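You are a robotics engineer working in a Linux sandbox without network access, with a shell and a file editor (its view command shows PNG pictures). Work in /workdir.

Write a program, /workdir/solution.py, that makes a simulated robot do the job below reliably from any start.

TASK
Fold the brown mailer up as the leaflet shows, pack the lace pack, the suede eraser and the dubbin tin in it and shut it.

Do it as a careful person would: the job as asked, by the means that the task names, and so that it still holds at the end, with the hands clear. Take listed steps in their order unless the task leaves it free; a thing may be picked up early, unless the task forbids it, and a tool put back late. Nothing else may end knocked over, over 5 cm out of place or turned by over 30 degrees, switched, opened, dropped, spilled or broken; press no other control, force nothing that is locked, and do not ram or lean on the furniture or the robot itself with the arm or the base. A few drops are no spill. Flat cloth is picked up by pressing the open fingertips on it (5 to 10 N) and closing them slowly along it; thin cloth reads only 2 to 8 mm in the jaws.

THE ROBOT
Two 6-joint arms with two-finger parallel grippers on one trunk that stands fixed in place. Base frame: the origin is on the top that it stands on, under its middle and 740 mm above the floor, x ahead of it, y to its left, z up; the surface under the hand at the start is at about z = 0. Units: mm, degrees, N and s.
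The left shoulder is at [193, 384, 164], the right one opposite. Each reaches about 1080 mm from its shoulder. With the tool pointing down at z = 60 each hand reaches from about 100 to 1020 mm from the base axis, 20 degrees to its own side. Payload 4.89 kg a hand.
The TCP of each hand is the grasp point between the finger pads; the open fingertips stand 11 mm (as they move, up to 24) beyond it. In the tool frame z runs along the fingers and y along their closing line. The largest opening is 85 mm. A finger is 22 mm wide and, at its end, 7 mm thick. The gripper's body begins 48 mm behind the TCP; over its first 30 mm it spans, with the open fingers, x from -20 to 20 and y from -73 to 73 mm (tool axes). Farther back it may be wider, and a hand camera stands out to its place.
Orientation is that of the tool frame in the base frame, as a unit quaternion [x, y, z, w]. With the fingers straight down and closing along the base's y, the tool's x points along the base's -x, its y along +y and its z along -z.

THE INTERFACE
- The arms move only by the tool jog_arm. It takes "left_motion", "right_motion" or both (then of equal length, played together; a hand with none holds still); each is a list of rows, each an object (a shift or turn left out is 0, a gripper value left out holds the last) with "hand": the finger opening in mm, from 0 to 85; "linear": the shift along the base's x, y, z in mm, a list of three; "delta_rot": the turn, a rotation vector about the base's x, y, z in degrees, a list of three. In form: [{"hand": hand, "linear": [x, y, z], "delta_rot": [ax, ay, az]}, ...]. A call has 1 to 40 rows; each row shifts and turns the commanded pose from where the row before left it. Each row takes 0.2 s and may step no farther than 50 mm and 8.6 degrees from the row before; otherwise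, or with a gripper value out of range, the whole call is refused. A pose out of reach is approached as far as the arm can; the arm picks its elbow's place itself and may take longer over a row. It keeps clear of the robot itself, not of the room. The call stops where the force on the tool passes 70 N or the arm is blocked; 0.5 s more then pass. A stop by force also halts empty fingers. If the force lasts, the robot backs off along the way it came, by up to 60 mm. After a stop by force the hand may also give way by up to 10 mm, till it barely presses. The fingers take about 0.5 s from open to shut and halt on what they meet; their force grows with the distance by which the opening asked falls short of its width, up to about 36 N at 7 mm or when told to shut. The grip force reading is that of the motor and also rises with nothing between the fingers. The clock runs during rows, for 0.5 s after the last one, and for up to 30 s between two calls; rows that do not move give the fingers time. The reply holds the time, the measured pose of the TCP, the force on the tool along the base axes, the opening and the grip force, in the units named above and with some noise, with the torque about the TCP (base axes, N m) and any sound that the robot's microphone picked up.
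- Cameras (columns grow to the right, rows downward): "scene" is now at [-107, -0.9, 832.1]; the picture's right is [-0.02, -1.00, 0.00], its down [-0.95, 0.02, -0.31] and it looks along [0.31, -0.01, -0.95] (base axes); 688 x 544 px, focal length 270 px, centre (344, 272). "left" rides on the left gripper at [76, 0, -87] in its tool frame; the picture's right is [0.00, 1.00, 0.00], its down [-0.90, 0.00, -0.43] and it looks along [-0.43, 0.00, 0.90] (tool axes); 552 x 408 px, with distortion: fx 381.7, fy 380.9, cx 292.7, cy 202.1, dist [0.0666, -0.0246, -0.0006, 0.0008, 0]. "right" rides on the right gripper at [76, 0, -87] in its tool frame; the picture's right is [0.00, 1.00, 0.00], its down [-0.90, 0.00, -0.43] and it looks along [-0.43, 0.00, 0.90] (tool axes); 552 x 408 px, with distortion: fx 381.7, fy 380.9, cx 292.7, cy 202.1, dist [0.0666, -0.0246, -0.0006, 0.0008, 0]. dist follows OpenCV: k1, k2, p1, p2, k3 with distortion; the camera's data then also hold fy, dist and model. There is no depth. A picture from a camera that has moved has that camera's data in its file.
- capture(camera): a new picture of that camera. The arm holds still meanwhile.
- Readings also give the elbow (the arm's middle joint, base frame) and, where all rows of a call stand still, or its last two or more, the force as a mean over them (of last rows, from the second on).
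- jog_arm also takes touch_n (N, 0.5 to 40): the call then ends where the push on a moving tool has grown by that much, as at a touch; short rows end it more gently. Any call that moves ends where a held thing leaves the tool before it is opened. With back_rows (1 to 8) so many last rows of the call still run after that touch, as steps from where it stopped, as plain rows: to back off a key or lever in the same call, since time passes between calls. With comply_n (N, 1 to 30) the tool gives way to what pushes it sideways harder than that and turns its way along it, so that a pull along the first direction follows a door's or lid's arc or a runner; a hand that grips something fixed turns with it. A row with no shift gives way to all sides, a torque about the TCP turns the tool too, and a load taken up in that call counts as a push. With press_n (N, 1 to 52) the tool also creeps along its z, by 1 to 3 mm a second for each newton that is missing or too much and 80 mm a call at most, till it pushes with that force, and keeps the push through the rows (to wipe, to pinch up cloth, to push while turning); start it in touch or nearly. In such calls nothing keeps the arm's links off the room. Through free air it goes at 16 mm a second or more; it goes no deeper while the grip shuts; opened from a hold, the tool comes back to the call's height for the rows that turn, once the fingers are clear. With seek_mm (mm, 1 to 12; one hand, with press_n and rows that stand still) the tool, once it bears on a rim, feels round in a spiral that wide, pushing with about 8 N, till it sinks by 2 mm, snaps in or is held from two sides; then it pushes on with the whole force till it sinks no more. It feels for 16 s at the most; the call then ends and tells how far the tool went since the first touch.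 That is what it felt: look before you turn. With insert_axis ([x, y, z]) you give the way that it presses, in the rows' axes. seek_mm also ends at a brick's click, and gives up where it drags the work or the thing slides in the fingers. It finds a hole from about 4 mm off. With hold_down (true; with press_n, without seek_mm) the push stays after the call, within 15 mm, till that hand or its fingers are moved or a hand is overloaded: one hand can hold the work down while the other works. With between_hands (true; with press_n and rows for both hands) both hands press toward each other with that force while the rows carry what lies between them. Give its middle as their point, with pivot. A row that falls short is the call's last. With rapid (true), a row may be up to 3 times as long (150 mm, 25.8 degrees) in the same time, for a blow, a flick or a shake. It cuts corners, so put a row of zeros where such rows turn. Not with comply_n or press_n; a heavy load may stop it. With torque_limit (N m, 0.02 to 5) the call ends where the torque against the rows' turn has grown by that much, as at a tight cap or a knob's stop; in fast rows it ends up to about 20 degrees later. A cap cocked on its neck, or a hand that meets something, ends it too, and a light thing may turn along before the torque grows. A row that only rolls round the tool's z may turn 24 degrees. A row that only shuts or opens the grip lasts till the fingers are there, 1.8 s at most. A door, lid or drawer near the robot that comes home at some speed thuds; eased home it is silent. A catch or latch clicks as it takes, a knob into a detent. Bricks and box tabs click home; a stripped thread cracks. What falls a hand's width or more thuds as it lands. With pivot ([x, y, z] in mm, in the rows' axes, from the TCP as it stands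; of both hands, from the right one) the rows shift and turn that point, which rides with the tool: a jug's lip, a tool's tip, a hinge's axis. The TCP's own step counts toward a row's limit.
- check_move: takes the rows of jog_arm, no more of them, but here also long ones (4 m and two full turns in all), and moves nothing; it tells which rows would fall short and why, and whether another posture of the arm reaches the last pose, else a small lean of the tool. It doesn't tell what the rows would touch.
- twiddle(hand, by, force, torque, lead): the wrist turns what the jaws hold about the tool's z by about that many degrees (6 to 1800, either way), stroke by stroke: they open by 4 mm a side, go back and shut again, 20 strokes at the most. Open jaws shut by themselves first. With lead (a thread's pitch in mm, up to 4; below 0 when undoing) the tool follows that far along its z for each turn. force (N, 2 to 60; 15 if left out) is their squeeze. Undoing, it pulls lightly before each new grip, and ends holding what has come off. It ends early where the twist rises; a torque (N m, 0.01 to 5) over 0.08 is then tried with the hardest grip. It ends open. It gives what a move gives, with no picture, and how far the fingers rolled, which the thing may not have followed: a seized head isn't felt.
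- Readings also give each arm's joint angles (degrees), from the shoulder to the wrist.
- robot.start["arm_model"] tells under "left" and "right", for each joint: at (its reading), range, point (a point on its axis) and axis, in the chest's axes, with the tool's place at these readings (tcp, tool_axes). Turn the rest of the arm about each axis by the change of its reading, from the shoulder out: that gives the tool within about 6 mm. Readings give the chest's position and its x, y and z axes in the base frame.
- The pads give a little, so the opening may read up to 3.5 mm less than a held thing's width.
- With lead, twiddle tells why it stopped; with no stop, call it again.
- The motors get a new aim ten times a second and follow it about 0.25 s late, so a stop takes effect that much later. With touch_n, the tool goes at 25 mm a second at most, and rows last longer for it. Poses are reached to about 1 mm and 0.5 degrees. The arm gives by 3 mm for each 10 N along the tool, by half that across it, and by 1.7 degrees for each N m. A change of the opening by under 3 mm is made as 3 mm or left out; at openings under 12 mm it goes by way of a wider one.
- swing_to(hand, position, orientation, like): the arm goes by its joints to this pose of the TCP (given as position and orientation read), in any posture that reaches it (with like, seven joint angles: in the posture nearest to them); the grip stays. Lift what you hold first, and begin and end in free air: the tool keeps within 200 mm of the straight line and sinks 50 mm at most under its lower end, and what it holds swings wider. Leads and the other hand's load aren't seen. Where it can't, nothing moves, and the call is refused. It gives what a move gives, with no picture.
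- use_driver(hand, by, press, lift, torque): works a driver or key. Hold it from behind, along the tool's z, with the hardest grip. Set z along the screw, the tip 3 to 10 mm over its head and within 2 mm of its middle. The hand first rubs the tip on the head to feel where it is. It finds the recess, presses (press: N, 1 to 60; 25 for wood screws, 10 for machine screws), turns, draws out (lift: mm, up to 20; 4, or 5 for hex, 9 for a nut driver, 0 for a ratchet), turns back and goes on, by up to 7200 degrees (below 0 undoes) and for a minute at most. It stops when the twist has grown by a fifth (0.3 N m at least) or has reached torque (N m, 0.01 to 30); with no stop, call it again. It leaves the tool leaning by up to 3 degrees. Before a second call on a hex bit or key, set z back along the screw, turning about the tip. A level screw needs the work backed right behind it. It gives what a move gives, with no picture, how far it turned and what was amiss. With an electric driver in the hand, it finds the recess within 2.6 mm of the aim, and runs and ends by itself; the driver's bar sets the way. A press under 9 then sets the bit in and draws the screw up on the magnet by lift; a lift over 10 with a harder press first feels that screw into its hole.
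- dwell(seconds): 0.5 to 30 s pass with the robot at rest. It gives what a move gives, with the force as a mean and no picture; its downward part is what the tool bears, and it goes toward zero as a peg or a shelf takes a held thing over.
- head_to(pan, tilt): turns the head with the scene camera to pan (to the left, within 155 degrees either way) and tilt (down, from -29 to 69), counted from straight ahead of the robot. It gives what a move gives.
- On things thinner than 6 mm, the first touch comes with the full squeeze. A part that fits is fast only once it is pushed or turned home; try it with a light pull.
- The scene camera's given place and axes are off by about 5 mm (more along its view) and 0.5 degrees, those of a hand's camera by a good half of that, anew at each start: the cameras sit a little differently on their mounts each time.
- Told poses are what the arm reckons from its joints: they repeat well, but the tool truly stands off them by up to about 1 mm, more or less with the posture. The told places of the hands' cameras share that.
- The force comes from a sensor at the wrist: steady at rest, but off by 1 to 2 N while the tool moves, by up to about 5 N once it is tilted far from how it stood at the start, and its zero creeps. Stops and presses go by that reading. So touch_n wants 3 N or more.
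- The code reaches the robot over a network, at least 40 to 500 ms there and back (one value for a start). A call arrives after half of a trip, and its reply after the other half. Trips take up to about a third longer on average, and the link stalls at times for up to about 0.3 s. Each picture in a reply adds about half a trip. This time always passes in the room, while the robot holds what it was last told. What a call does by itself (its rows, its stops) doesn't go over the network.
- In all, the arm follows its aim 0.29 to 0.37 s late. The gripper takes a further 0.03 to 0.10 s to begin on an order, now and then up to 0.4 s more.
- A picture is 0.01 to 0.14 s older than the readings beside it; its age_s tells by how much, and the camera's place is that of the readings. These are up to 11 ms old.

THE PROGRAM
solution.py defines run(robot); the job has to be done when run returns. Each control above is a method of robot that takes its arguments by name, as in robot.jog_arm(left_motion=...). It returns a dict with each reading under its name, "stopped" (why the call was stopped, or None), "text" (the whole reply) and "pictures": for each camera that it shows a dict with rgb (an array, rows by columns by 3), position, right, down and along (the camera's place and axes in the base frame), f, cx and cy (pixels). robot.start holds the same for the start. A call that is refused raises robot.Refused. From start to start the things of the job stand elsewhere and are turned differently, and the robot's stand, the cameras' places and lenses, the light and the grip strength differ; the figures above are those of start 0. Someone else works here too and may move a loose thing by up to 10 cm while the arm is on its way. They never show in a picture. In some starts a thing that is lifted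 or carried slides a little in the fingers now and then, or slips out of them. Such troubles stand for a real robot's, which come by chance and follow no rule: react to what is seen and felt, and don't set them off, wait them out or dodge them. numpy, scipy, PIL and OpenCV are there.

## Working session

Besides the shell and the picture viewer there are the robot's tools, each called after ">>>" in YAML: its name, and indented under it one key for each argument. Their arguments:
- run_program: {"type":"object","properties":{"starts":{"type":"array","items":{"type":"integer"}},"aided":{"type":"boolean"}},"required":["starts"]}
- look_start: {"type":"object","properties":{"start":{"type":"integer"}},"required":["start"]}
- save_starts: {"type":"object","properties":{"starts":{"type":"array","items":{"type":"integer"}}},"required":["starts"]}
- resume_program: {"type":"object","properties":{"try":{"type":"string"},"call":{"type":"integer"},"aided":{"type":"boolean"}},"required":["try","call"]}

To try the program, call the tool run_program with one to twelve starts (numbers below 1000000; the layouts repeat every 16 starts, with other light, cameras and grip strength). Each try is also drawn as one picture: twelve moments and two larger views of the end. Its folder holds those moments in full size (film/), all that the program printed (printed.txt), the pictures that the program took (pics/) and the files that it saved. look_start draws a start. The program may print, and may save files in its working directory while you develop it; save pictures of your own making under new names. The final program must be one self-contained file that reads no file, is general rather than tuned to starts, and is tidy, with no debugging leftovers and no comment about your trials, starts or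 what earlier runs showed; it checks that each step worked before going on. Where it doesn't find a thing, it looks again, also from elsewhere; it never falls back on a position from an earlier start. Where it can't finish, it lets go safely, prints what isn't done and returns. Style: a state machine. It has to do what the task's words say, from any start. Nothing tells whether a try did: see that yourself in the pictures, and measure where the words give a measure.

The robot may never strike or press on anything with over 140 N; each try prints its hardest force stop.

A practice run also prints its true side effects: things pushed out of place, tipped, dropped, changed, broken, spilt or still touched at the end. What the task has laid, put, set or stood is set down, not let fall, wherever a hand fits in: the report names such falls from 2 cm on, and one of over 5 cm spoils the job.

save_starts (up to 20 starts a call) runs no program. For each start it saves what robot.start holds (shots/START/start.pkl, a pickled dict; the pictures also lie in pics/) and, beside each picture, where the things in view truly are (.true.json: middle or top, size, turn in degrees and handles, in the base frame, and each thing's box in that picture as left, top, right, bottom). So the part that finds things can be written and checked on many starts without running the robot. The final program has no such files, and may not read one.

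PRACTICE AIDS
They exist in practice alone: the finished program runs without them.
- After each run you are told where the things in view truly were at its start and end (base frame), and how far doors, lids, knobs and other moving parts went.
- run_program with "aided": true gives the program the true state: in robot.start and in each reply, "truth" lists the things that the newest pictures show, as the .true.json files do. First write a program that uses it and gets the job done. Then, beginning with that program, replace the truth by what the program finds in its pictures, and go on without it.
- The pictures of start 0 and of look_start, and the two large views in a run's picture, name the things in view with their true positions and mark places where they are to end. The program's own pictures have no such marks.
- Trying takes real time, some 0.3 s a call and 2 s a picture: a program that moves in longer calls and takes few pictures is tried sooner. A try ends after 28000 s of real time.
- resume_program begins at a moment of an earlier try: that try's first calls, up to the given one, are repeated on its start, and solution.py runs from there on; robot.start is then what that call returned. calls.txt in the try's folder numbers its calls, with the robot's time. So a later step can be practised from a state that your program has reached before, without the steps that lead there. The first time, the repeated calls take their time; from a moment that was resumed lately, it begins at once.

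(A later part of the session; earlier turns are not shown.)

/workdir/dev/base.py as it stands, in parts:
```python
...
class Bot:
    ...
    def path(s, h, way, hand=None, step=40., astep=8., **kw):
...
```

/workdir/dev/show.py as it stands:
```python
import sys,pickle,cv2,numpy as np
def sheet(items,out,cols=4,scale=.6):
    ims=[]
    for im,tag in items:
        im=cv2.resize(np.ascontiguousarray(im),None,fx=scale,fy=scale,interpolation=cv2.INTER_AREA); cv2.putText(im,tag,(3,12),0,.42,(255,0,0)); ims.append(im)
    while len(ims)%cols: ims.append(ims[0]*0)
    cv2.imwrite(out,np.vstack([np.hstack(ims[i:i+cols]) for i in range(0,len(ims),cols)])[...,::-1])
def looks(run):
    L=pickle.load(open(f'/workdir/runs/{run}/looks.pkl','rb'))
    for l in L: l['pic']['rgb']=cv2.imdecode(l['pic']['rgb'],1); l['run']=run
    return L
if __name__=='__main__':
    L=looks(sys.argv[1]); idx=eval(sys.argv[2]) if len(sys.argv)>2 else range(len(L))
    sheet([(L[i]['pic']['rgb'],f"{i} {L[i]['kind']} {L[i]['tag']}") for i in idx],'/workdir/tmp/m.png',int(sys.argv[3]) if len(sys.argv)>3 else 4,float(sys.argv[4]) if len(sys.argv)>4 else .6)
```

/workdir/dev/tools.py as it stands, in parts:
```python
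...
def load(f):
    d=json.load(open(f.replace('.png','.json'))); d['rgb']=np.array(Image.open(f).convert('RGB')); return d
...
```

```bash
cd /workdir; cat dev/geo.py; ls runs | tail -40
```

```text
import numpy as np
from scipy.spatial.transform import Rotation as Rot
import kin
A=lambda *v: np.array(v,float)
EAR=[(0,3),(43,3),(47,7),(47,61),(24,74.5),(0,74.5)]
WING=[(0,3),(20,7),(37,16),(52,29),(65.5,45),(65.5,70),(0,96)]
FLAP=[(0,-72.5),(46,-72.5),(58,-69),(65.5,-61),(68.5,-50),(68.5,50),(65.5,61),(58,69),(46,72.5),(0,72.5)]
def rect(l,w,w2=None): w2=w2 or w; return [(0,-w),(l,-w2),(l,w2),(0,w)]
def panels(a):
    """name -> (origin, e1 (away from hinge), e2 (along hinge), n (inner face), polygon)"""
    g=lambda k: np.radians(a.get(k,0.)); P={}
    def add(name,o,d,e,n,poly):
        t=g(name); d,n=np.cos(t)*d+np.sin(t)*n,np.cos(t)*n-np.sin(t)*d
        P[name]=(o,d,e,n,np.array(poly,float)); return o,d,e,n
    U,V,Z=np.eye(3); c=1.6*Z
    add('floor',c-88*U,U,V,Z,rect(176,51.5))
    for w,s in (('B',1),('F',-1)):
        o,d,e,n=add(w,c+s*51.5*V,s*V,U,Z,rect(75.5,85))
        for q,t in (('L',-1),('R',1)): add(q+w+'E',o+t*85*U,t*U,d,n,EAR)
        if w=='B':
            o,d,e,n=add('lid',o+75.5*d,d,U,n,rect(99.5,77.5))
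            for q,t in (('L',-1),('R',1)): add(q+'W',o+t*77.5*U,t*U,d,n,WING)
            add('flap',o+99.5*d,d,U,n,FLAP)
    for q,t in (('L',-1),('R',1)):
        o,d,e,n=add(q+'O',c+t*88*U,t*U,V,Z,rect(76,53.5))
        o,d,e,n=add(q+'T',o+76*d,d,V,n,rect(6.5,49))
        add(q+'I',o+6.5*d,d,V,n,rect(74,49,46.5))
    return P
def pdist(pan,X):
    o,d,e,n,poly=pan; r=X-o; q=np.stack([r@d,r@e],-1); h=np.abs(r@n)
    a=poly; b=np.roll(poly,-1,0); ab=b-a
    w=q[:,None]-a[None]; t=np.clip((w*ab).sum(-1)/(ab*ab).sum(-1),0,1)
    D=np.linalg.norm(w-t[...,None]*ab,axis=-1).min(1)
    cr=ab[None,:,0]*w[...,1]-ab[None,:,1]*w[...,0]
    D[(cr>=0).all(1)|(cr<=0).all(1)]=0
    return np.where(D>0,np.hypot(D,np.maximum(h-1.6,0)),h-1.6)
def boxpts(x,y,z,st=6):
    ax=[np.linspace(a,b,max(2,int(np.ceil(abs(b-a)/st))+1)) for a,b in (x,y,z)]
    G=np.stack(np.meshgrid(*ax,indexing='ij'),-1); m=np.ones(G.shape[:3],bool); m[1:-1,1:-1,1:-1]=0
    return G[m]
_c={}
def grip(g):
    g=round(g)
    if g in _c: return _c[g]
    w=g/2; tz=kin.tipz(g); parts={}
    f=[];k=[]
    ky=np.interp(g,[0,40,85],[63,72,75]); kz=np.interp(g,[0,40,85],[-62,-70,-80])
    for s in (1,-1):
        f+=[boxpts((-11,11),(s*w,s*(w+7)),(tz-37,tz),4),boxpts((-9,9),(s*(w+7),s*(w+12.5)),(tz-37,tz-7),5)]
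        for t in np.linspace(0,1,7):
            y=(1-t)*(w+25)+t*ky; z=(1-t)*(tz-42)+t*kz
            k.append(boxpts((-17,17),(s*(y-20),s*y),(z-4,z+2),9))
        k.append(boxpts((-19.5,19.5),(s*w,s*(w+20)),(tz-50,tz-38),7))
    parts['fin']=np.vstack(f); parts['link']=np.vstack(k)
    parts['palm']=boxpts((-20,20),(-45,45),(-100,-48),10)
    t=np.radians(np.arange(0,360,15))
    parts['body']=np.vstack([np.stack([r*np.cos(t),r*np.sin(t),z+0*t],-1) for z,r in [(-80,30),(-90,36)]+[(z,39) for z in range(-100,-285,-12)]])
    parts['cam']=np.vstack([boxpts((72,100),(-22,22),(-115,-80),8),boxpts((38,80),(-12,12),(-125,-108),10)])
    parts['lamp']=boxpts((-56,-38),(-16,16),(-120,-82),7)
    names=np.concatenate([[n]*len(p) for n,p in parts.items()])
    _c[g]=(np.vstack(list(parts.values())),names); return _c[g]
def clear(p,R,g,ang,skip=(),tipskip=(),tipr=14):
    """min clearance of the gripper (pose in the box frame) to each panel"""
    X0,names=grip(g); X=p+X0@R.T; out=[]; tz=kin.tipz(g)
    for n,pan in panels(ang).items():
        if n in skip: continue
        D=pdist(pan,X)
        if n in tipskip: D=np.where(X0[:,2]>tz-tipr,99,D)
        i=D.argmin(); out.append((round(float(D[i]),1),n,str(names[i])))
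    m=names!='fin'; i=X[m,2].argmin(); out.append((round(float(X[m,2][i]),1),'table',str(names[m][i])))
    return sorted(out)
def leaflet(c,yaw):
    a=np.radians(yaw); U=A(np.cos(a),np.sin(a),0); V=A(-np.sin(a),np.cos(a),0); t=np.radians(54)
    d=np.cos(t)*V+np.sin(t)*A(0,0,1); L=265/np.sin(t)
    return (A(c[0],c[1],133)-d*L/2,d,U,np.cross(U,d),np.array(rect(L,210),float))
LAY=[((152,-126),-92,(542,-4),-85),((160,-94),-93,(609,-25),-91),((153,-85),-69,(582,-55),-81),((162,-84),-58,(558,-74),-95),((137,-126),-79,(600,-42),-95),((149,-125),-92,(586,-92),-86),((167,-70),-126,(570,-106),-105),((109,-130),-95,(600,-126),-92),((174,-50),-82,(603,-7),-97),((150,-106),-107,(566,18),-85),((101,-147),-99,(597,-6),-84),((130,-126),-83,(532,-146),-90),((170,-10),-122,(597,-64),-84),((145,-105),-70,(546,-118),-82),((147,-128),-128,(569,-101),-93),((165,-76),-104,(562,-31),-86)]
LEAF=[leaflet(l[2],l[3]) for l in LAY]
def armcheck(hand,p,R,g=0,leaves=LEAF):
    r=kin.arm(hand,p,R,g)
    if r is None: return None
    q,caps=r
    X=np.vstack([p+grip(g)[0][::3]@R.T]); lf=min(pdist(l,X).min() for l in leaves)
    for k,a,b,rad in caps:
        if k in('w1','w2','w3','fa'):
            Y=a+np.linspace(0,1,6)[:,None]*(b-a); lf=min(lf,min(pdist(l,Y).min() for l in leaves)-rad)
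    low=min(min(a[2],b[2])-rad for k,a,b,rad in caps if k in('w1','w2','w3','fa'))
    return dict(q=q.round(),self=kin.selfclear(caps),post=kin.pairs([c for c in caps if c[0] not in('sh','base')],kin.POST),leaf=round(float(lf)),low=round(low),caps=caps)
if __name__=='__main__':
    for k,l in enumerate(LEAF):
        print(k,(l[0]+210*l[2]).round(),(l[0]-210*l[2]).round())
022_start0
023_start0
024_start0
025_start0
026_start0
027_start0
028_start0
029_start0
030_start0
031_start0
032_start0
033_start0
034_start0
035_start0
036_start0
037_start0
038_start0
039_start0
040_start0
041_start0
042_start0
043_start0
044_start0
045_start0
045_start14
045_start3
046_start14
047_start14
048_start0
049_start0
050_start0
051_start0
052_start102
052_start103
052_start104
052_start105
052_start106
052_start107
052_start108
052_start109
```

```bash
cd /workdir; python3 - <<'E'
import sys; sys.path.insert(0,'dev')
from show import *
import glob,os
for r in sorted(glob.glob('runs/*/looks.pkl')):
    run=r.split('/')[1]
    L=pickle.load(open(r,'rb'))
    print(run,len(L),' '.join(f"{i}:{l['kind'][0]}" for i,l in enumerate(L)))
L=looks('045_start0'); l=L[8]; print({k:v for k,v in l.items() if k not in('pic','seen')}); print({k:v for k,v in l['pic'].items() if k!='rgb'}); print(l['seen'].keys()); print(l['seen']['brown mailer']); print(l['seen']['back wall'])
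E
python3 dev/show.py 045_start0 "range(0,16)" 4 .7
```

```text
045_start0 19 0:s 1:c 2:c 3:c 4:l 5:l 6:l 7:l 8:l 9:l 10:l 11:l 12:l 13:l 14:l 15:l 16:l 17:l 18:l
045_start14 22 0:s 1:c 2:c 3:c 4:l 5:l 6:l 7:l 8:l 9:l 10:l 11:l 12:l 13:l 14:l 15:l 16:l 17:l 18:l 19:l 20:l 21:l
045_start3 22 0:s 1:c 2:c 3:c 4:l 5:l 6:l 7:l 8:l 9:l 10:l 11:l 12:l 13:l 14:l 15:l 16:l 17:l 18:l 19:l 20:l 21:l
047_start14 2 0:l 1:l
049_start0 8 0:l 1:l 2:l 3:l 4:t 5:l 6:t 7:l
050_start0 20 0:t 1:h 2:h 3:h 4:l 5:t 6:h 7:h 8:h 9:l 10:t 11:h 12:h 13:h 14:l 15:l 16:l 17:l 18:l 19:l
051_start0 19 0:t 1:h 2:h 3:h 4:l 5:t 6:h 7:h 8:h 9:l 10:t 11:h 12:h 13:h 14:l 15:l 16:l 17:l 18:l
052_start102 17 0:s 1:c 2:c 3:c 4:l 5:t 6:h 7:h 8:h 9:t 10:h 11:h 12:h 13:t 14:h 15:h 16:h
052_start103 13 0:s 1:c 2:c 3:c 4:l 5:t 6:h 7:h 8:h 9:t 10:h 11:h 12:l
052_start104 17 0:s 1:c 2:c 3:c 4:l 5:t 6:h 7:h 8:h 9:t 10:h 11:h 12:h 13:t 14:h 15:h 16:h
052_start105 17 0:s 1:c 2:c 3:c 4:l 5:t 6:h 7:h 8:h 9:t 10:h 11:h 12:h 13:t 14:h 15:h 16:h
052_start106 17 0:s 1:c 2:c 3:c 4:l 5:t 6:h 7:h 8:h 9:t 10:h 11:h 12:h 13:t 14:h 15:h 16:h
052_start107 17 0:s 1:c 2:c 3:c 4:l 5:t 6:h 7:h 8:h 9:t 10:h 11:h 12:h 13:t 14:h 15:h 16:h
052_start108 17 0:s 1:c 2:c 3:c 4:l 5:t 6:h 7:h 8:h 9:t 10:h 11:h 12:h 13:t 14:h 15:h 16:h
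052_start109 17 0:s 1:c 2:c 3:c 4:l 5:t 6:h 7:h 8:h 9:t 10:h 11:h 12:h 13:t 14:h 15:h 16:h
{'kind': 'look', 'tag': 'fold the back wall', 'call': 79, 'tcp': array([ 231.8, -108.1,  311.6]), 'quat': array([-0.05 ,  0.984, -0.007, -0.169]), 'opening': array(85.1), 'guess': (205.0, -111.0, -84.0), 'folds': {('back', 0): 82, ('front', 0): 0.1, ('lid', 0): 0.0, ('back ear', -1): -0.0, ('front ear', -1): -0.0, ('outer', -1): 0.0, ('top', -1): 0.0, ('inner', -1): 0.0, ('wing', -1): -0.0, ('back ear', 1): 0.0, ('wing', 1): 0.0, ('outer', 1): 0.0, ('flap', 0): 0.8, ('top', 1): 0.0, ('front ear', 1): -0.0}, 'run': '045_start0'}
{'position': array([ 189.3, -112.7,  419.6]), 'right': array([-0.1017,  0.9948,  0.0042]), 'down': array([0.9897, 0.1007, 0.102 ]), 'along': array([ 0.1011,  0.0145, -0.9947]), 'f': 381.7, 'cx': 292.7, 'cy': 202.1, 'fy': 380.9, 'dist': array([ 0.0666, -0.0246, -0.0006,  0.0008,  0.    ]), 'model': 'radial', 'age_s': 0.082}
dict_keys(['brown mailer', 'lace pack', 'inside', 'suede eraser', 'dubbin tin', 'mailer leaflet', 'left lid wing', 'left back ear', 'orange t-shirt', 'tuck flap', 'lid', 'left inner wall', 'left wall top', 'left outer wall', 'back wall', 'door', 'right back ear', 'front wall', 'left front ear', 'right lid wing', 'right outer wall', 'right wall top', 'right front ear', 'right inner wall', 'yellow t-shirt', 'goods tray'])
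{'name': 'brown mailer', 'centre': [205.0, -107.0, 2.0], 'size': [176.0, 103.0, 3.0], 'yaw': -85.0, 'tilt': 0, 'foot_top_z': [0.0, 3.0], 'call': 79}
{'name': 'brown mailer back wall', 'centre': [261.0, -102.0, 39.0], 'moves': 'turns', 'axis': [0.08, -1.0, 0.0], 'pivot': [256.0, -102.0, 2.0], 'now': 82.4, 'shut_open': [90.0, 0.0], 'call': 79}
```

View /workdir/tmp/m.png

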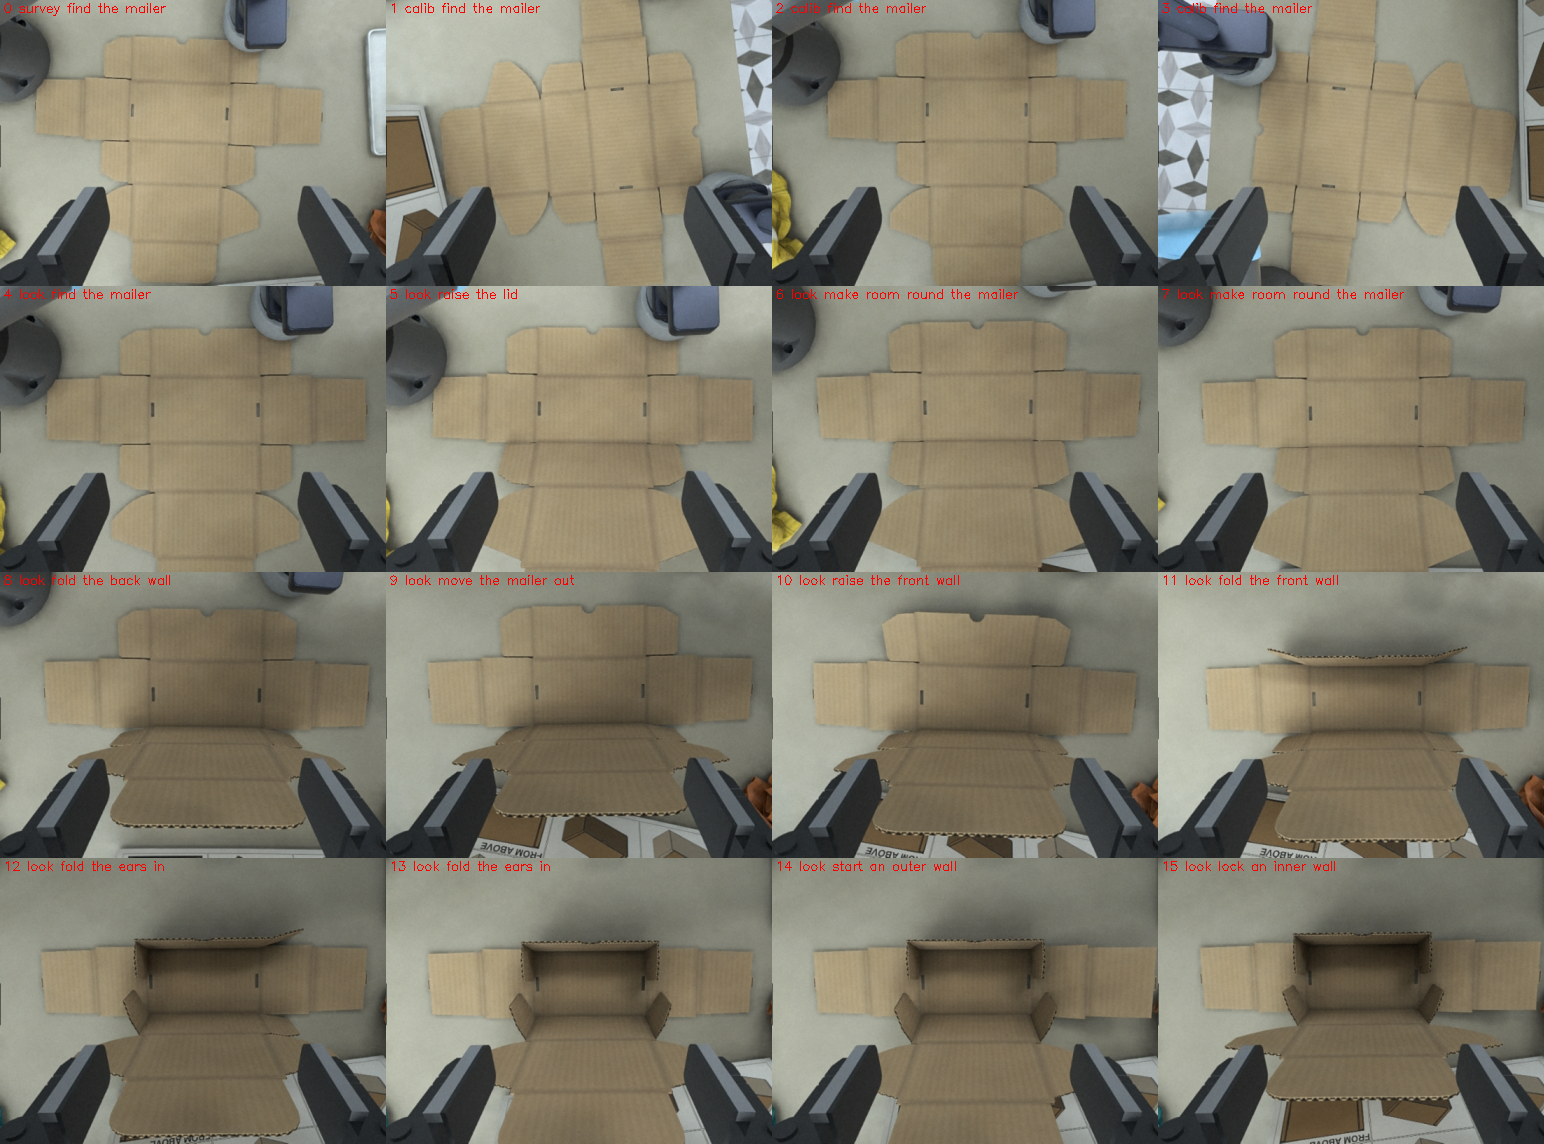

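```bash
cd /workdir; python3 - <<'E'
import sys; sys.path.insert(0,'dev')
from show import *
items=[]
for run,idx in (('049_start0',[0,1,2,3]),('051_start0',[4,14,15,16,17,18]),('045_start14',[5,8])):
    L=looks(run)
    for i in idx:
        l=L[i]; im=l['pic']['rgb']; f=im.astype(np.float32)
        C=np.log(f[...,0]+4)-np.log(f[...,2]+4)
        items.append((im,f"{run} {i} {l['tag']}"))
        items.append((np.repeat(np.clip(C*330+20,0,255).astype(np.uint8)[...,None],3,2),''))
sheet(items,'tmp/m.png',4,.7)
E
```

```text
(no output)
```

View /workdir/tmp/m.png

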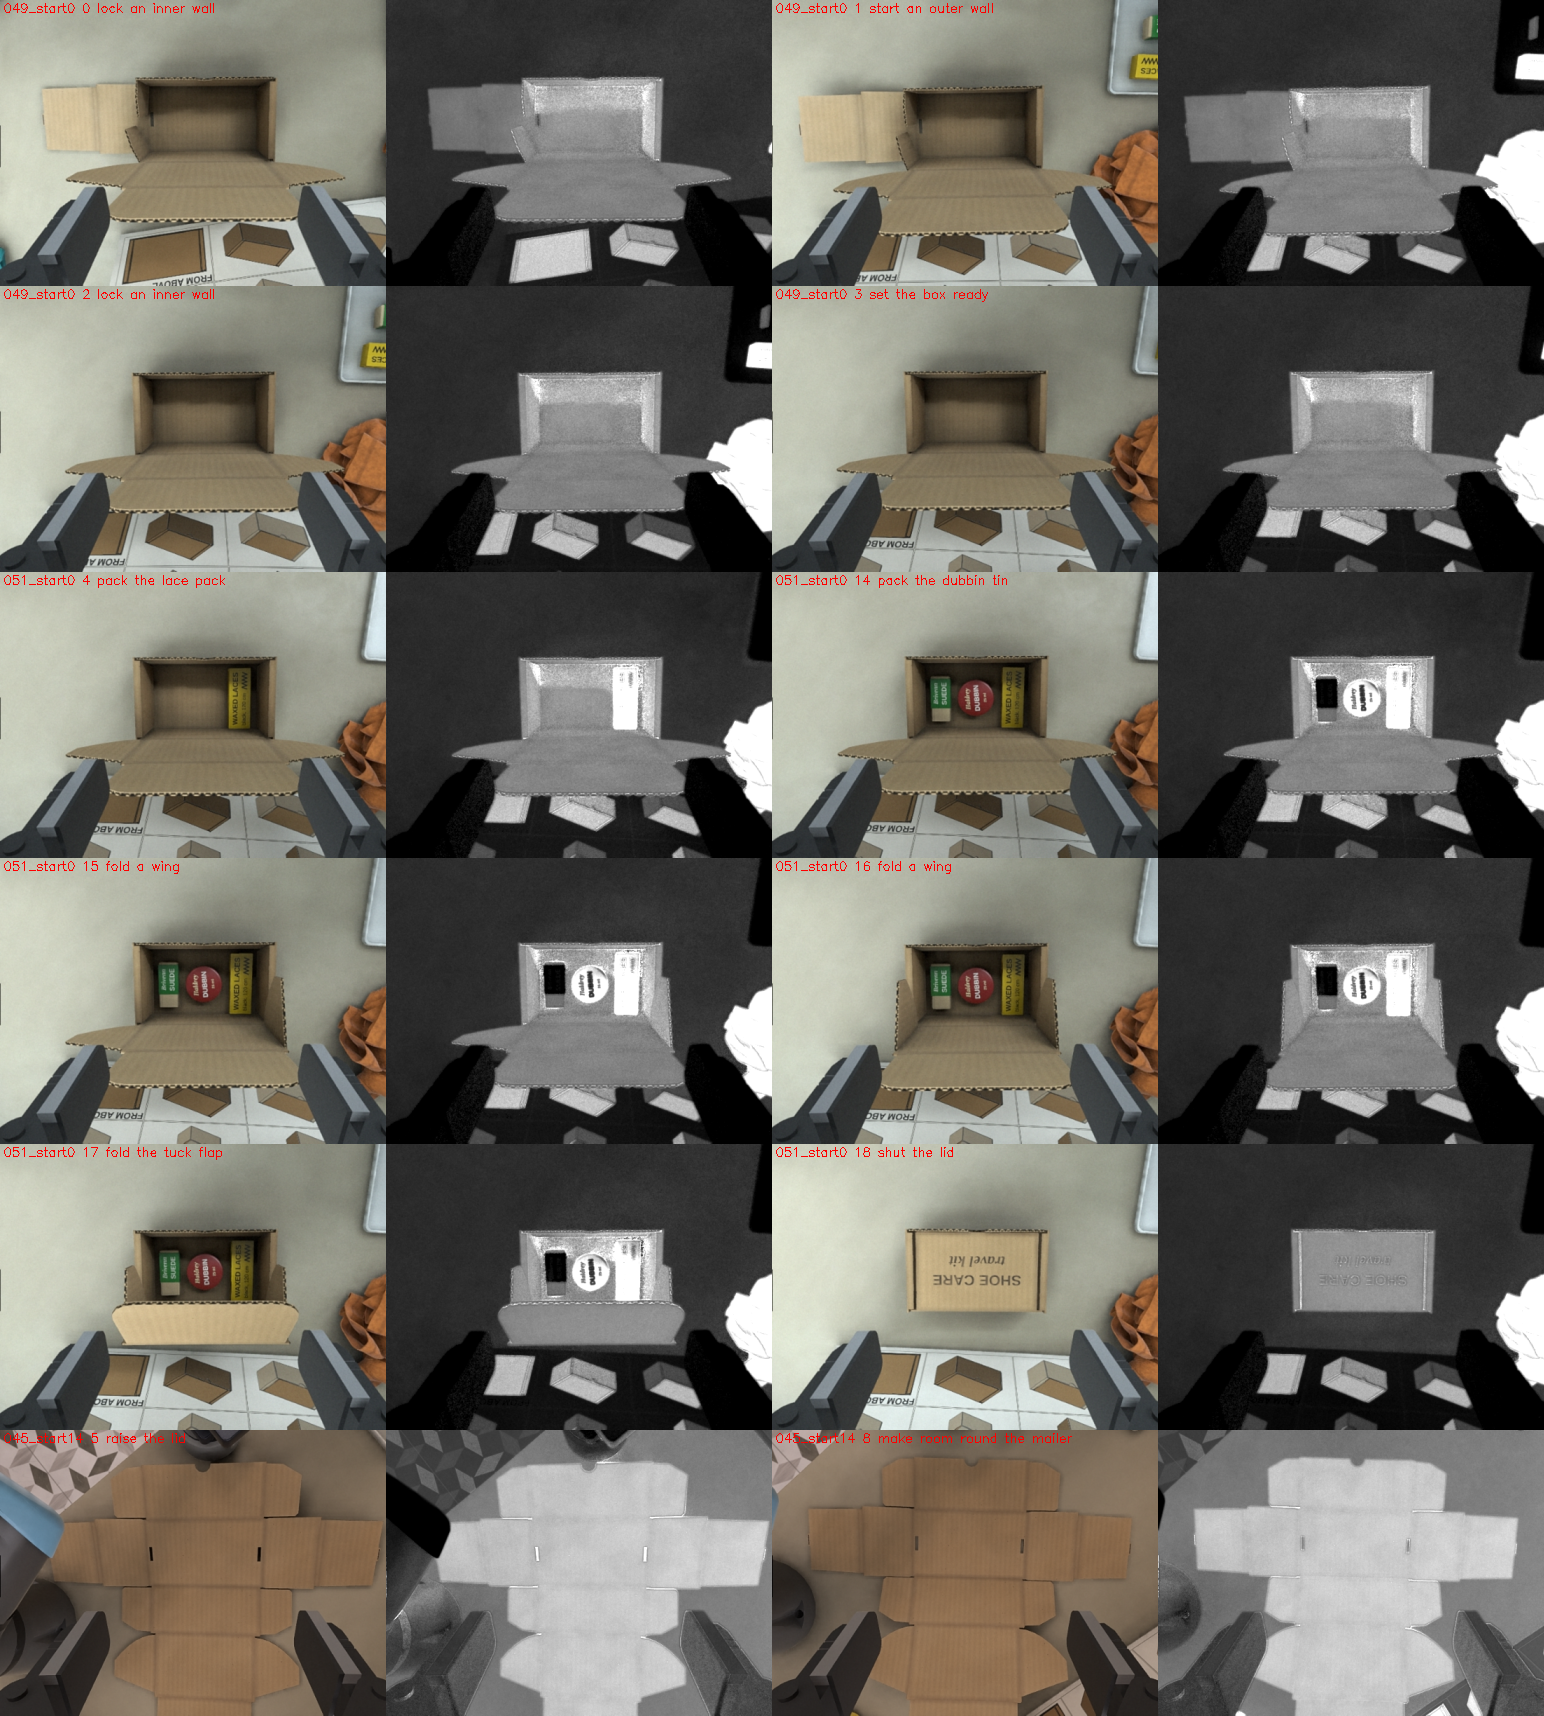

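```bash
cd /workdir; python3 - <<'E'
import sys; sys.path.insert(0,'dev')
from show import *
NAMES = {'back wall':'B','front wall':'F','lid':'L','tuck flap':'T'}
for n in('left','right'):
    for a,b in (('back ear','be'),('front ear','fe'),('outer wall','o'),('wall top','t'),('inner wall','i'),('lid wing','w')): NAMES[f'{n} {a}']=n[0].upper()+b
for run in ('045_start0','045_start3','045_start14','047_start14','049_start0','051_start0'):
    for i,l in enumerate(looks(run)):
        if l['kind']!='look': continue
        s=l['seen']; m=s['brown mailer']
        print(run[2:],i,l['tag'][:16],m['centre'],m['yaw'],m['tilt'],' '.join(f"{b}={s[a]['now']:.0f}" for a,b in NAMES.items() if a in s and abs(s[a]['now'])>.7))
E
```

```text
5_start0 4 find the mailer [152.0, -126.0, 2.0] -92.0 0 
5_start0 5 raise the lid [151.0, -124.0, 2.0] -93.0 0 B=38 T=1
5_start0 6 make room round  [204.0, -113.0, 2.0] -93.0 0 B=35 T=1
5_start0 7 make room round  [205.0, -111.0, 2.0] -84.0 0 B=35 T=1
5_start0 8 fold the back wa [205.0, -107.0, 2.0] -85.0 0 B=82 L=1 T=1 Lbe=-12 Lt=1 Rbe=-12
5_start0 9 move the mailer  [271.0, -82.0, 2.0] -72.0 0 B=83 L=1 T=1 Lbe=-12 Lt=1 Rbe=-12
5_start0 10 raise the front  [275.0, -83.0, 2.0] -74.0 0 B=82 F=25 L=1 T=1 Lbe=-12 Lt=1 Rbe=-12
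5_start0 11 fold the front w [276.0, -77.0, 2.0] -74.0 0 B=81 F=86 L=1 T=1 Lbe=-12 Lfe=-17 Lt=1 Rbe=-12 Rfe=-17
5_start0 12 fold the ears in [295.0, -75.0, 2.0] -93.0 0 B=79 F=86 T=1 Lbe=-12 Lfe=-17 Lt=1 Rbe=63 Rfe=86
5_start0 13 fold the ears in [295.0, -74.0, 2.0] -93.0 0 B=75 F=87 T=1 Lbe=64 Lfe=86 Lt=1 Rbe=63 Rfe=86
5_start0 14 start an outer w [295.0, -76.0, 2.0] -93.0 0 B=70 F=87 T=1 Lbe=64 Lfe=86 Lt=1 Rbe=63 Rfe=86
5_start0 15 lock an inner wa [288.0, -75.0, 2.0] -93.0 0 B=84 F=86 L=1 Lbe=62 Lfe=86 Lo=13 Rbe=63 Rfe=86
5_start0 16 lock an inner wa [283.0, -74.0, 2.0] -93.0 0 B=84 F=86 L=1 T=1 Lbe=61 Lfe=86 Lo=12 Rbe=63 Rfe=86
5_start0 17 lock an inner wa [277.0, -74.0, 2.0] -93.0 0 B=84 F=85 L=1 T=1 Lbe=61 Lfe=86 Lo=12 Rbe=63 Rfe=85
5_start0 18 lock an inner wa [271.0, -75.0, 2.0] -93.0 0 B=84 F=85 L=1 Lbe=61 Lfe=86 Lo=12 Rbe=63 Rfe=85
5_start3 4 find the mailer [162.0, -84.0, 2.0] -58.0 0 
5_start3 5 raise the lid [157.0, -83.0, 2.0] -59.0 1 B=1
5_start3 6 raise the lid [152.0, -81.0, 2.0] -60.0 0 B=39 T=1
5_start3 7 make room round  [207.0, -100.0, 2.0] -57.0 0 B=36 T=1
5_start3 8 make room round  [210.0, -110.0, 2.0] -56.0 0 B=36 T=1
5_start3 9 make room round  [220.0, -121.0, 2.0] -83.0 0 B=37 T=1
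5_start3 10 make room round  [213.0, -115.0, 2.0] -83.0 0 B=37 T=1
5_start3 11 fold the back wa [212.0, -111.0, 2.0] -84.0 0 B=82 L=1 T=1 Lbe=-12 Lt=1 Rbe=-12
5_start3 12 move the mailer  [275.0, -84.0, 2.0] -72.0 0 B=83 L=1 T=2 Lbe=-12 Lt=1 Rbe=-12
5_start3 13 raise the front  [280.0, -84.0, 2.0] -74.0 0 B=82 F=24 L=1 T=1 Lbe=-12 Lt=1 Rbe=-12
5_start3 14 fold the front w [282.0, -79.0, 2.0] -74.0 0 B=81 F=86 L=1 T=1 Lbe=-12 Lfe=-17 Lt=1 Rbe=-12 Rfe=-17
5_start3 15 fold the ears in [295.0, -75.0, 2.0] -93.0 0 B=78 F=86 T=1 Lbe=-12 Lfe=-17 Lt=1 Rbe=63 Rfe=86 Rt=1
5_start3 16 fold the ears in [296.0, -75.0, 2.0] -93.0 0 B=75 F=87 T=1 Lbe=62 Lfe=87 Lt=1 Rbe=63 Rfe=86
5_start3 17 start an outer w [295.0, -74.0, 2.0] -93.0 0 B=69 F=87 T=1 Lbe=62 Lfe=86 Lt=1 Rbe=63 Rfe=86
5_start3 18 lock an inner wa [289.0, -74.0, 2.0] -93.0 0 B=84 F=86 L=1 T=1 Lbe=60 Lfe=87 Lo=12 Rbe=63 Rfe=86
5_start3 19 lock an inner wa [284.0, -73.0, 2.0] -93.0 0 B=84 F=86 L=1 T=1 Lbe=60 Lfe=87 Lo=11 Rbe=63 Rfe=86
5_start3 20 lock an inner wa [276.0, -73.0, 2.0] -93.0 0 B=83 F=85 L=1 T=1 Lbe=60 Lfe=87 Lo=12 Rbe=63 Rfe=86
5_start3 21 lock an inner wa [270.0, -74.0, 2.0] -94.0 0 B=83 F=85 L=1 Lbe=59 Lfe=87 Lo=11 Rbe=63 Rfe=86
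5_start14 4 find the mailer [147.0, -128.0, 2.0] -128.0 0 
5_start14 5 raise the lid [149.0, -127.0, 16.0] -129.0 16 B=17 L=-1
5_start14 6 raise the lid [150.0, -125.0, 20.0] -129.0 21 B=21
5_start14 7 raise the lid [150.0, -121.0, 20.0] -130.0 21 B=25 T=-12
5_start14 8 make room round  [192.0, -115.0, 2.0] -132.0 0 B=25 T=-12
5_start14 9 make room round  [206.0, -114.0, 2.0] -133.0 0 B=26 T=-12
5_start14 10 make room round  [213.0, -106.0, 10.0] -86.0 9 B=27 T=-12
5_start14 11 fold the back wa [212.0, -100.0, 2.0] -86.0 0 B=83 L=1 T=-12 Lbe=-14 Lt=1 Rbe=-14
5_start14 12 move the mailer  [295.0, -75.0, 2.0] -72.0 0 B=85 L=1 T=-10 Lbe=-14 Lt=1 Rbe=-14
5_start14 13 raise the front  [299.0, -75.0, 2.0] -74.0 0 B=84 F=25 L=1 T=-10 Lbe=-14 Lt=1 Rbe=-14
5_start14 14 fold the front w [301.0, -70.0, 2.0] -74.0 0 B=83 F=88 L=1 T=-10 Lbe=-14 Lfe=-21 Lt=1 Rbe=-14 Rfe=-21
5_start14 15 fold the ears in [295.0, -75.0, 2.0] -93.0 0 B=81 F=88 L=1 T=-10 Lbe=-14 Lfe=-21 Lt=1 Rbe=62 Rfe=85
5_start14 16 fold the ears in [296.0, -73.0, 2.0] -93.0 0 B=77 F=88 T=-10 Lbe=64 Lfe=86 Lt=1 Rbe=62 Rfe=85
5_start14 17 start an outer w [296.0, -75.0, 2.0] -93.0 0 B=71 F=88 T=-10 Lbe=64 Lfe=86 Lt=1 Rbe=62 Rfe=85
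5_start14 18 lock an inner wa [304.0, -74.0, 2.0] -93.0 0 B=85 F=88 L=1 T=-9 Lbe=62 Lfe=86 Lo=6 Rbe=62 Rfe=85
5_start14 19 lock an inner wa [311.0, -74.0, 2.0] -93.0 0 B=85 F=87 L=1 T=-9 Lbe=61 Lfe=86 Lo=6 Rbe=62 Rfe=85
5_start14 20 lock an inner wa [318.0, -74.0, 2.0] -93.0 0 B=85 F=86 L=1 T=-9 Lbe=61 Lfe=86 Lo=6 Rbe=62 Rfe=85
5_start14 21 lock an inner wa [325.0, -76.0, 2.0] -94.0 0 B=85 F=86 L=1 T=-9 Lbe=60 Lfe=84 Lo=6 Rbe=62 Rfe=85
7_start14 0 raise the lid [151.0, -129.0, 20.0] -130.0 20 B=20 T=1
7_start14 1 raise the lid [151.0, -127.0, 20.0] -130.0 21 B=27 T=1 Rfe=1
9_start0 0 lock an inner wa [289.0, -75.0, 2.0] -93.0 0 B=88 F=88 T=1 Lbe=89 Lfe=89 Lo=90 Lt=90 Li=89 Rbe=63 Rfe=86
9_start0 1 start an outer w [292.0, 6.0, 2.0] -84.0 0 B=88 F=90 T=1 Lbe=89 Lfe=90 Lo=90 Lt=87 Li=92 Rbe=68 Rfe=85 Ri=1
9_start0 2 lock an inner wa [293.0, 7.0, 2.0] -84.0 0 B=89 F=90 T=1 Lbe=89 Lfe=90 Lo=90 Lt=87 Li=92 Rbe=89 Rfe=90 Ro=90 Rt=90 Ri=89
9_start0 3 set the box read [315.0, -21.0, 2.0] -82.0 0 B=90 F=90 T=1 Lbe=90 Lfe=90 Lo=90 Lt=87 Li=92 Rbe=89 Rfe=90 Ro=90 Rt=90 Ri=89
9_start0 5 pack the lace pa [315.0, -21.0, 2.0] -82.0 0 B=90 F=90 L=-1 Lbe=89 Lfe=90 Lo=90 Lt=87 Li=92 Rbe=89 Rfe=90 Ro=90 Rt=90 Ri=89
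9_start0 7 pack the lace pa [315.0, -21.0, 2.0] -82.0 0 B=90 F=90 L=-1 Lbe=89 Lfe=90 Lo=90 Lt=87 Li=92 Rbe=89 Rfe=90 Ro=90 Rt=90 Ri=89
1_start0 4 pack the lace pa [315.0, -21.0, 2.0] -82.0 0 B=90 F=90 T=1 Lfe=90 Lo=90 Lt=87 Li=92 Rfe=90 Ro=90 Rt=90 Ri=89
1_start0 9 pack the suede e [315.0, -21.0, 2.0] -82.0 0 B=90 F=90 T=1 Lfe=90 Lo=90 Lt=87 Li=92 Rfe=90 Ro=90 Rt=90 Ri=89
1_start0 14 pack the dubbin  [315.0, -21.0, 2.0] -82.0 0 B=90 F=90 T=1 Lfe=90 Lo=90 Lt=87 Li=92 Rfe=90 Ro=90 Rt=90 Ri=89
1_start0 15 fold a wing [314.0, -21.0, 2.0] -82.0 0 B=89 F=90 L=-1 T=1 Lfe=90 Lo=90 Lt=87 Li=93 Lw=90 Rfe=90 Ro=90 Rt=90 Ri=89
1_start0 16 fold a wing [315.0, -21.0, 2.0] -82.0 0 B=89 F=90 L=-1 T=1 Lfe=90 Lo=90 Lt=86 Li=93 Lw=90 Rfe=90 Ro=90 Rt=90 Ri=89 Rw=89
1_start0 17 fold the tuck fl [315.0, -21.0, 2.0] -82.0 0 B=91 F=90 L=-7 T=49 Lfe=90 Lo=90 Lt=86 Li=93 Lw=90 Rfe=90 Ro=90 Rt=90 Ri=90 Rw=89
1_start0 18 shut the lid [316.0, -21.0, 2.0] -82.0 0 B=91 F=89 L=92 T=88 Lfe=90 Lo=90 Lt=86 Li=93 Lw=90 Rfe=90 Ro=90 Rt=90 Ri=90 Rw=89
```

```bash
cd /workdir; python3 - <<'E'
import sys; sys.path.insert(0,'dev')
from show import *
items=[]
for run in ('052_start102','052_start103','052_start105','052_start108'):
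    L=looks(run)
    for i in (5,6,7,8,10,11,14,15):
        if i<len(L): items.append((L[i]['pic']['rgb'],f"{run[-3:]} {i} {L[i]['kind']}"))
        else: items.append((L[0]['pic']['rgb']*0,''))
sheet(items,'tmp/m.png',4,.7)
E
```

```text
(no output)
```

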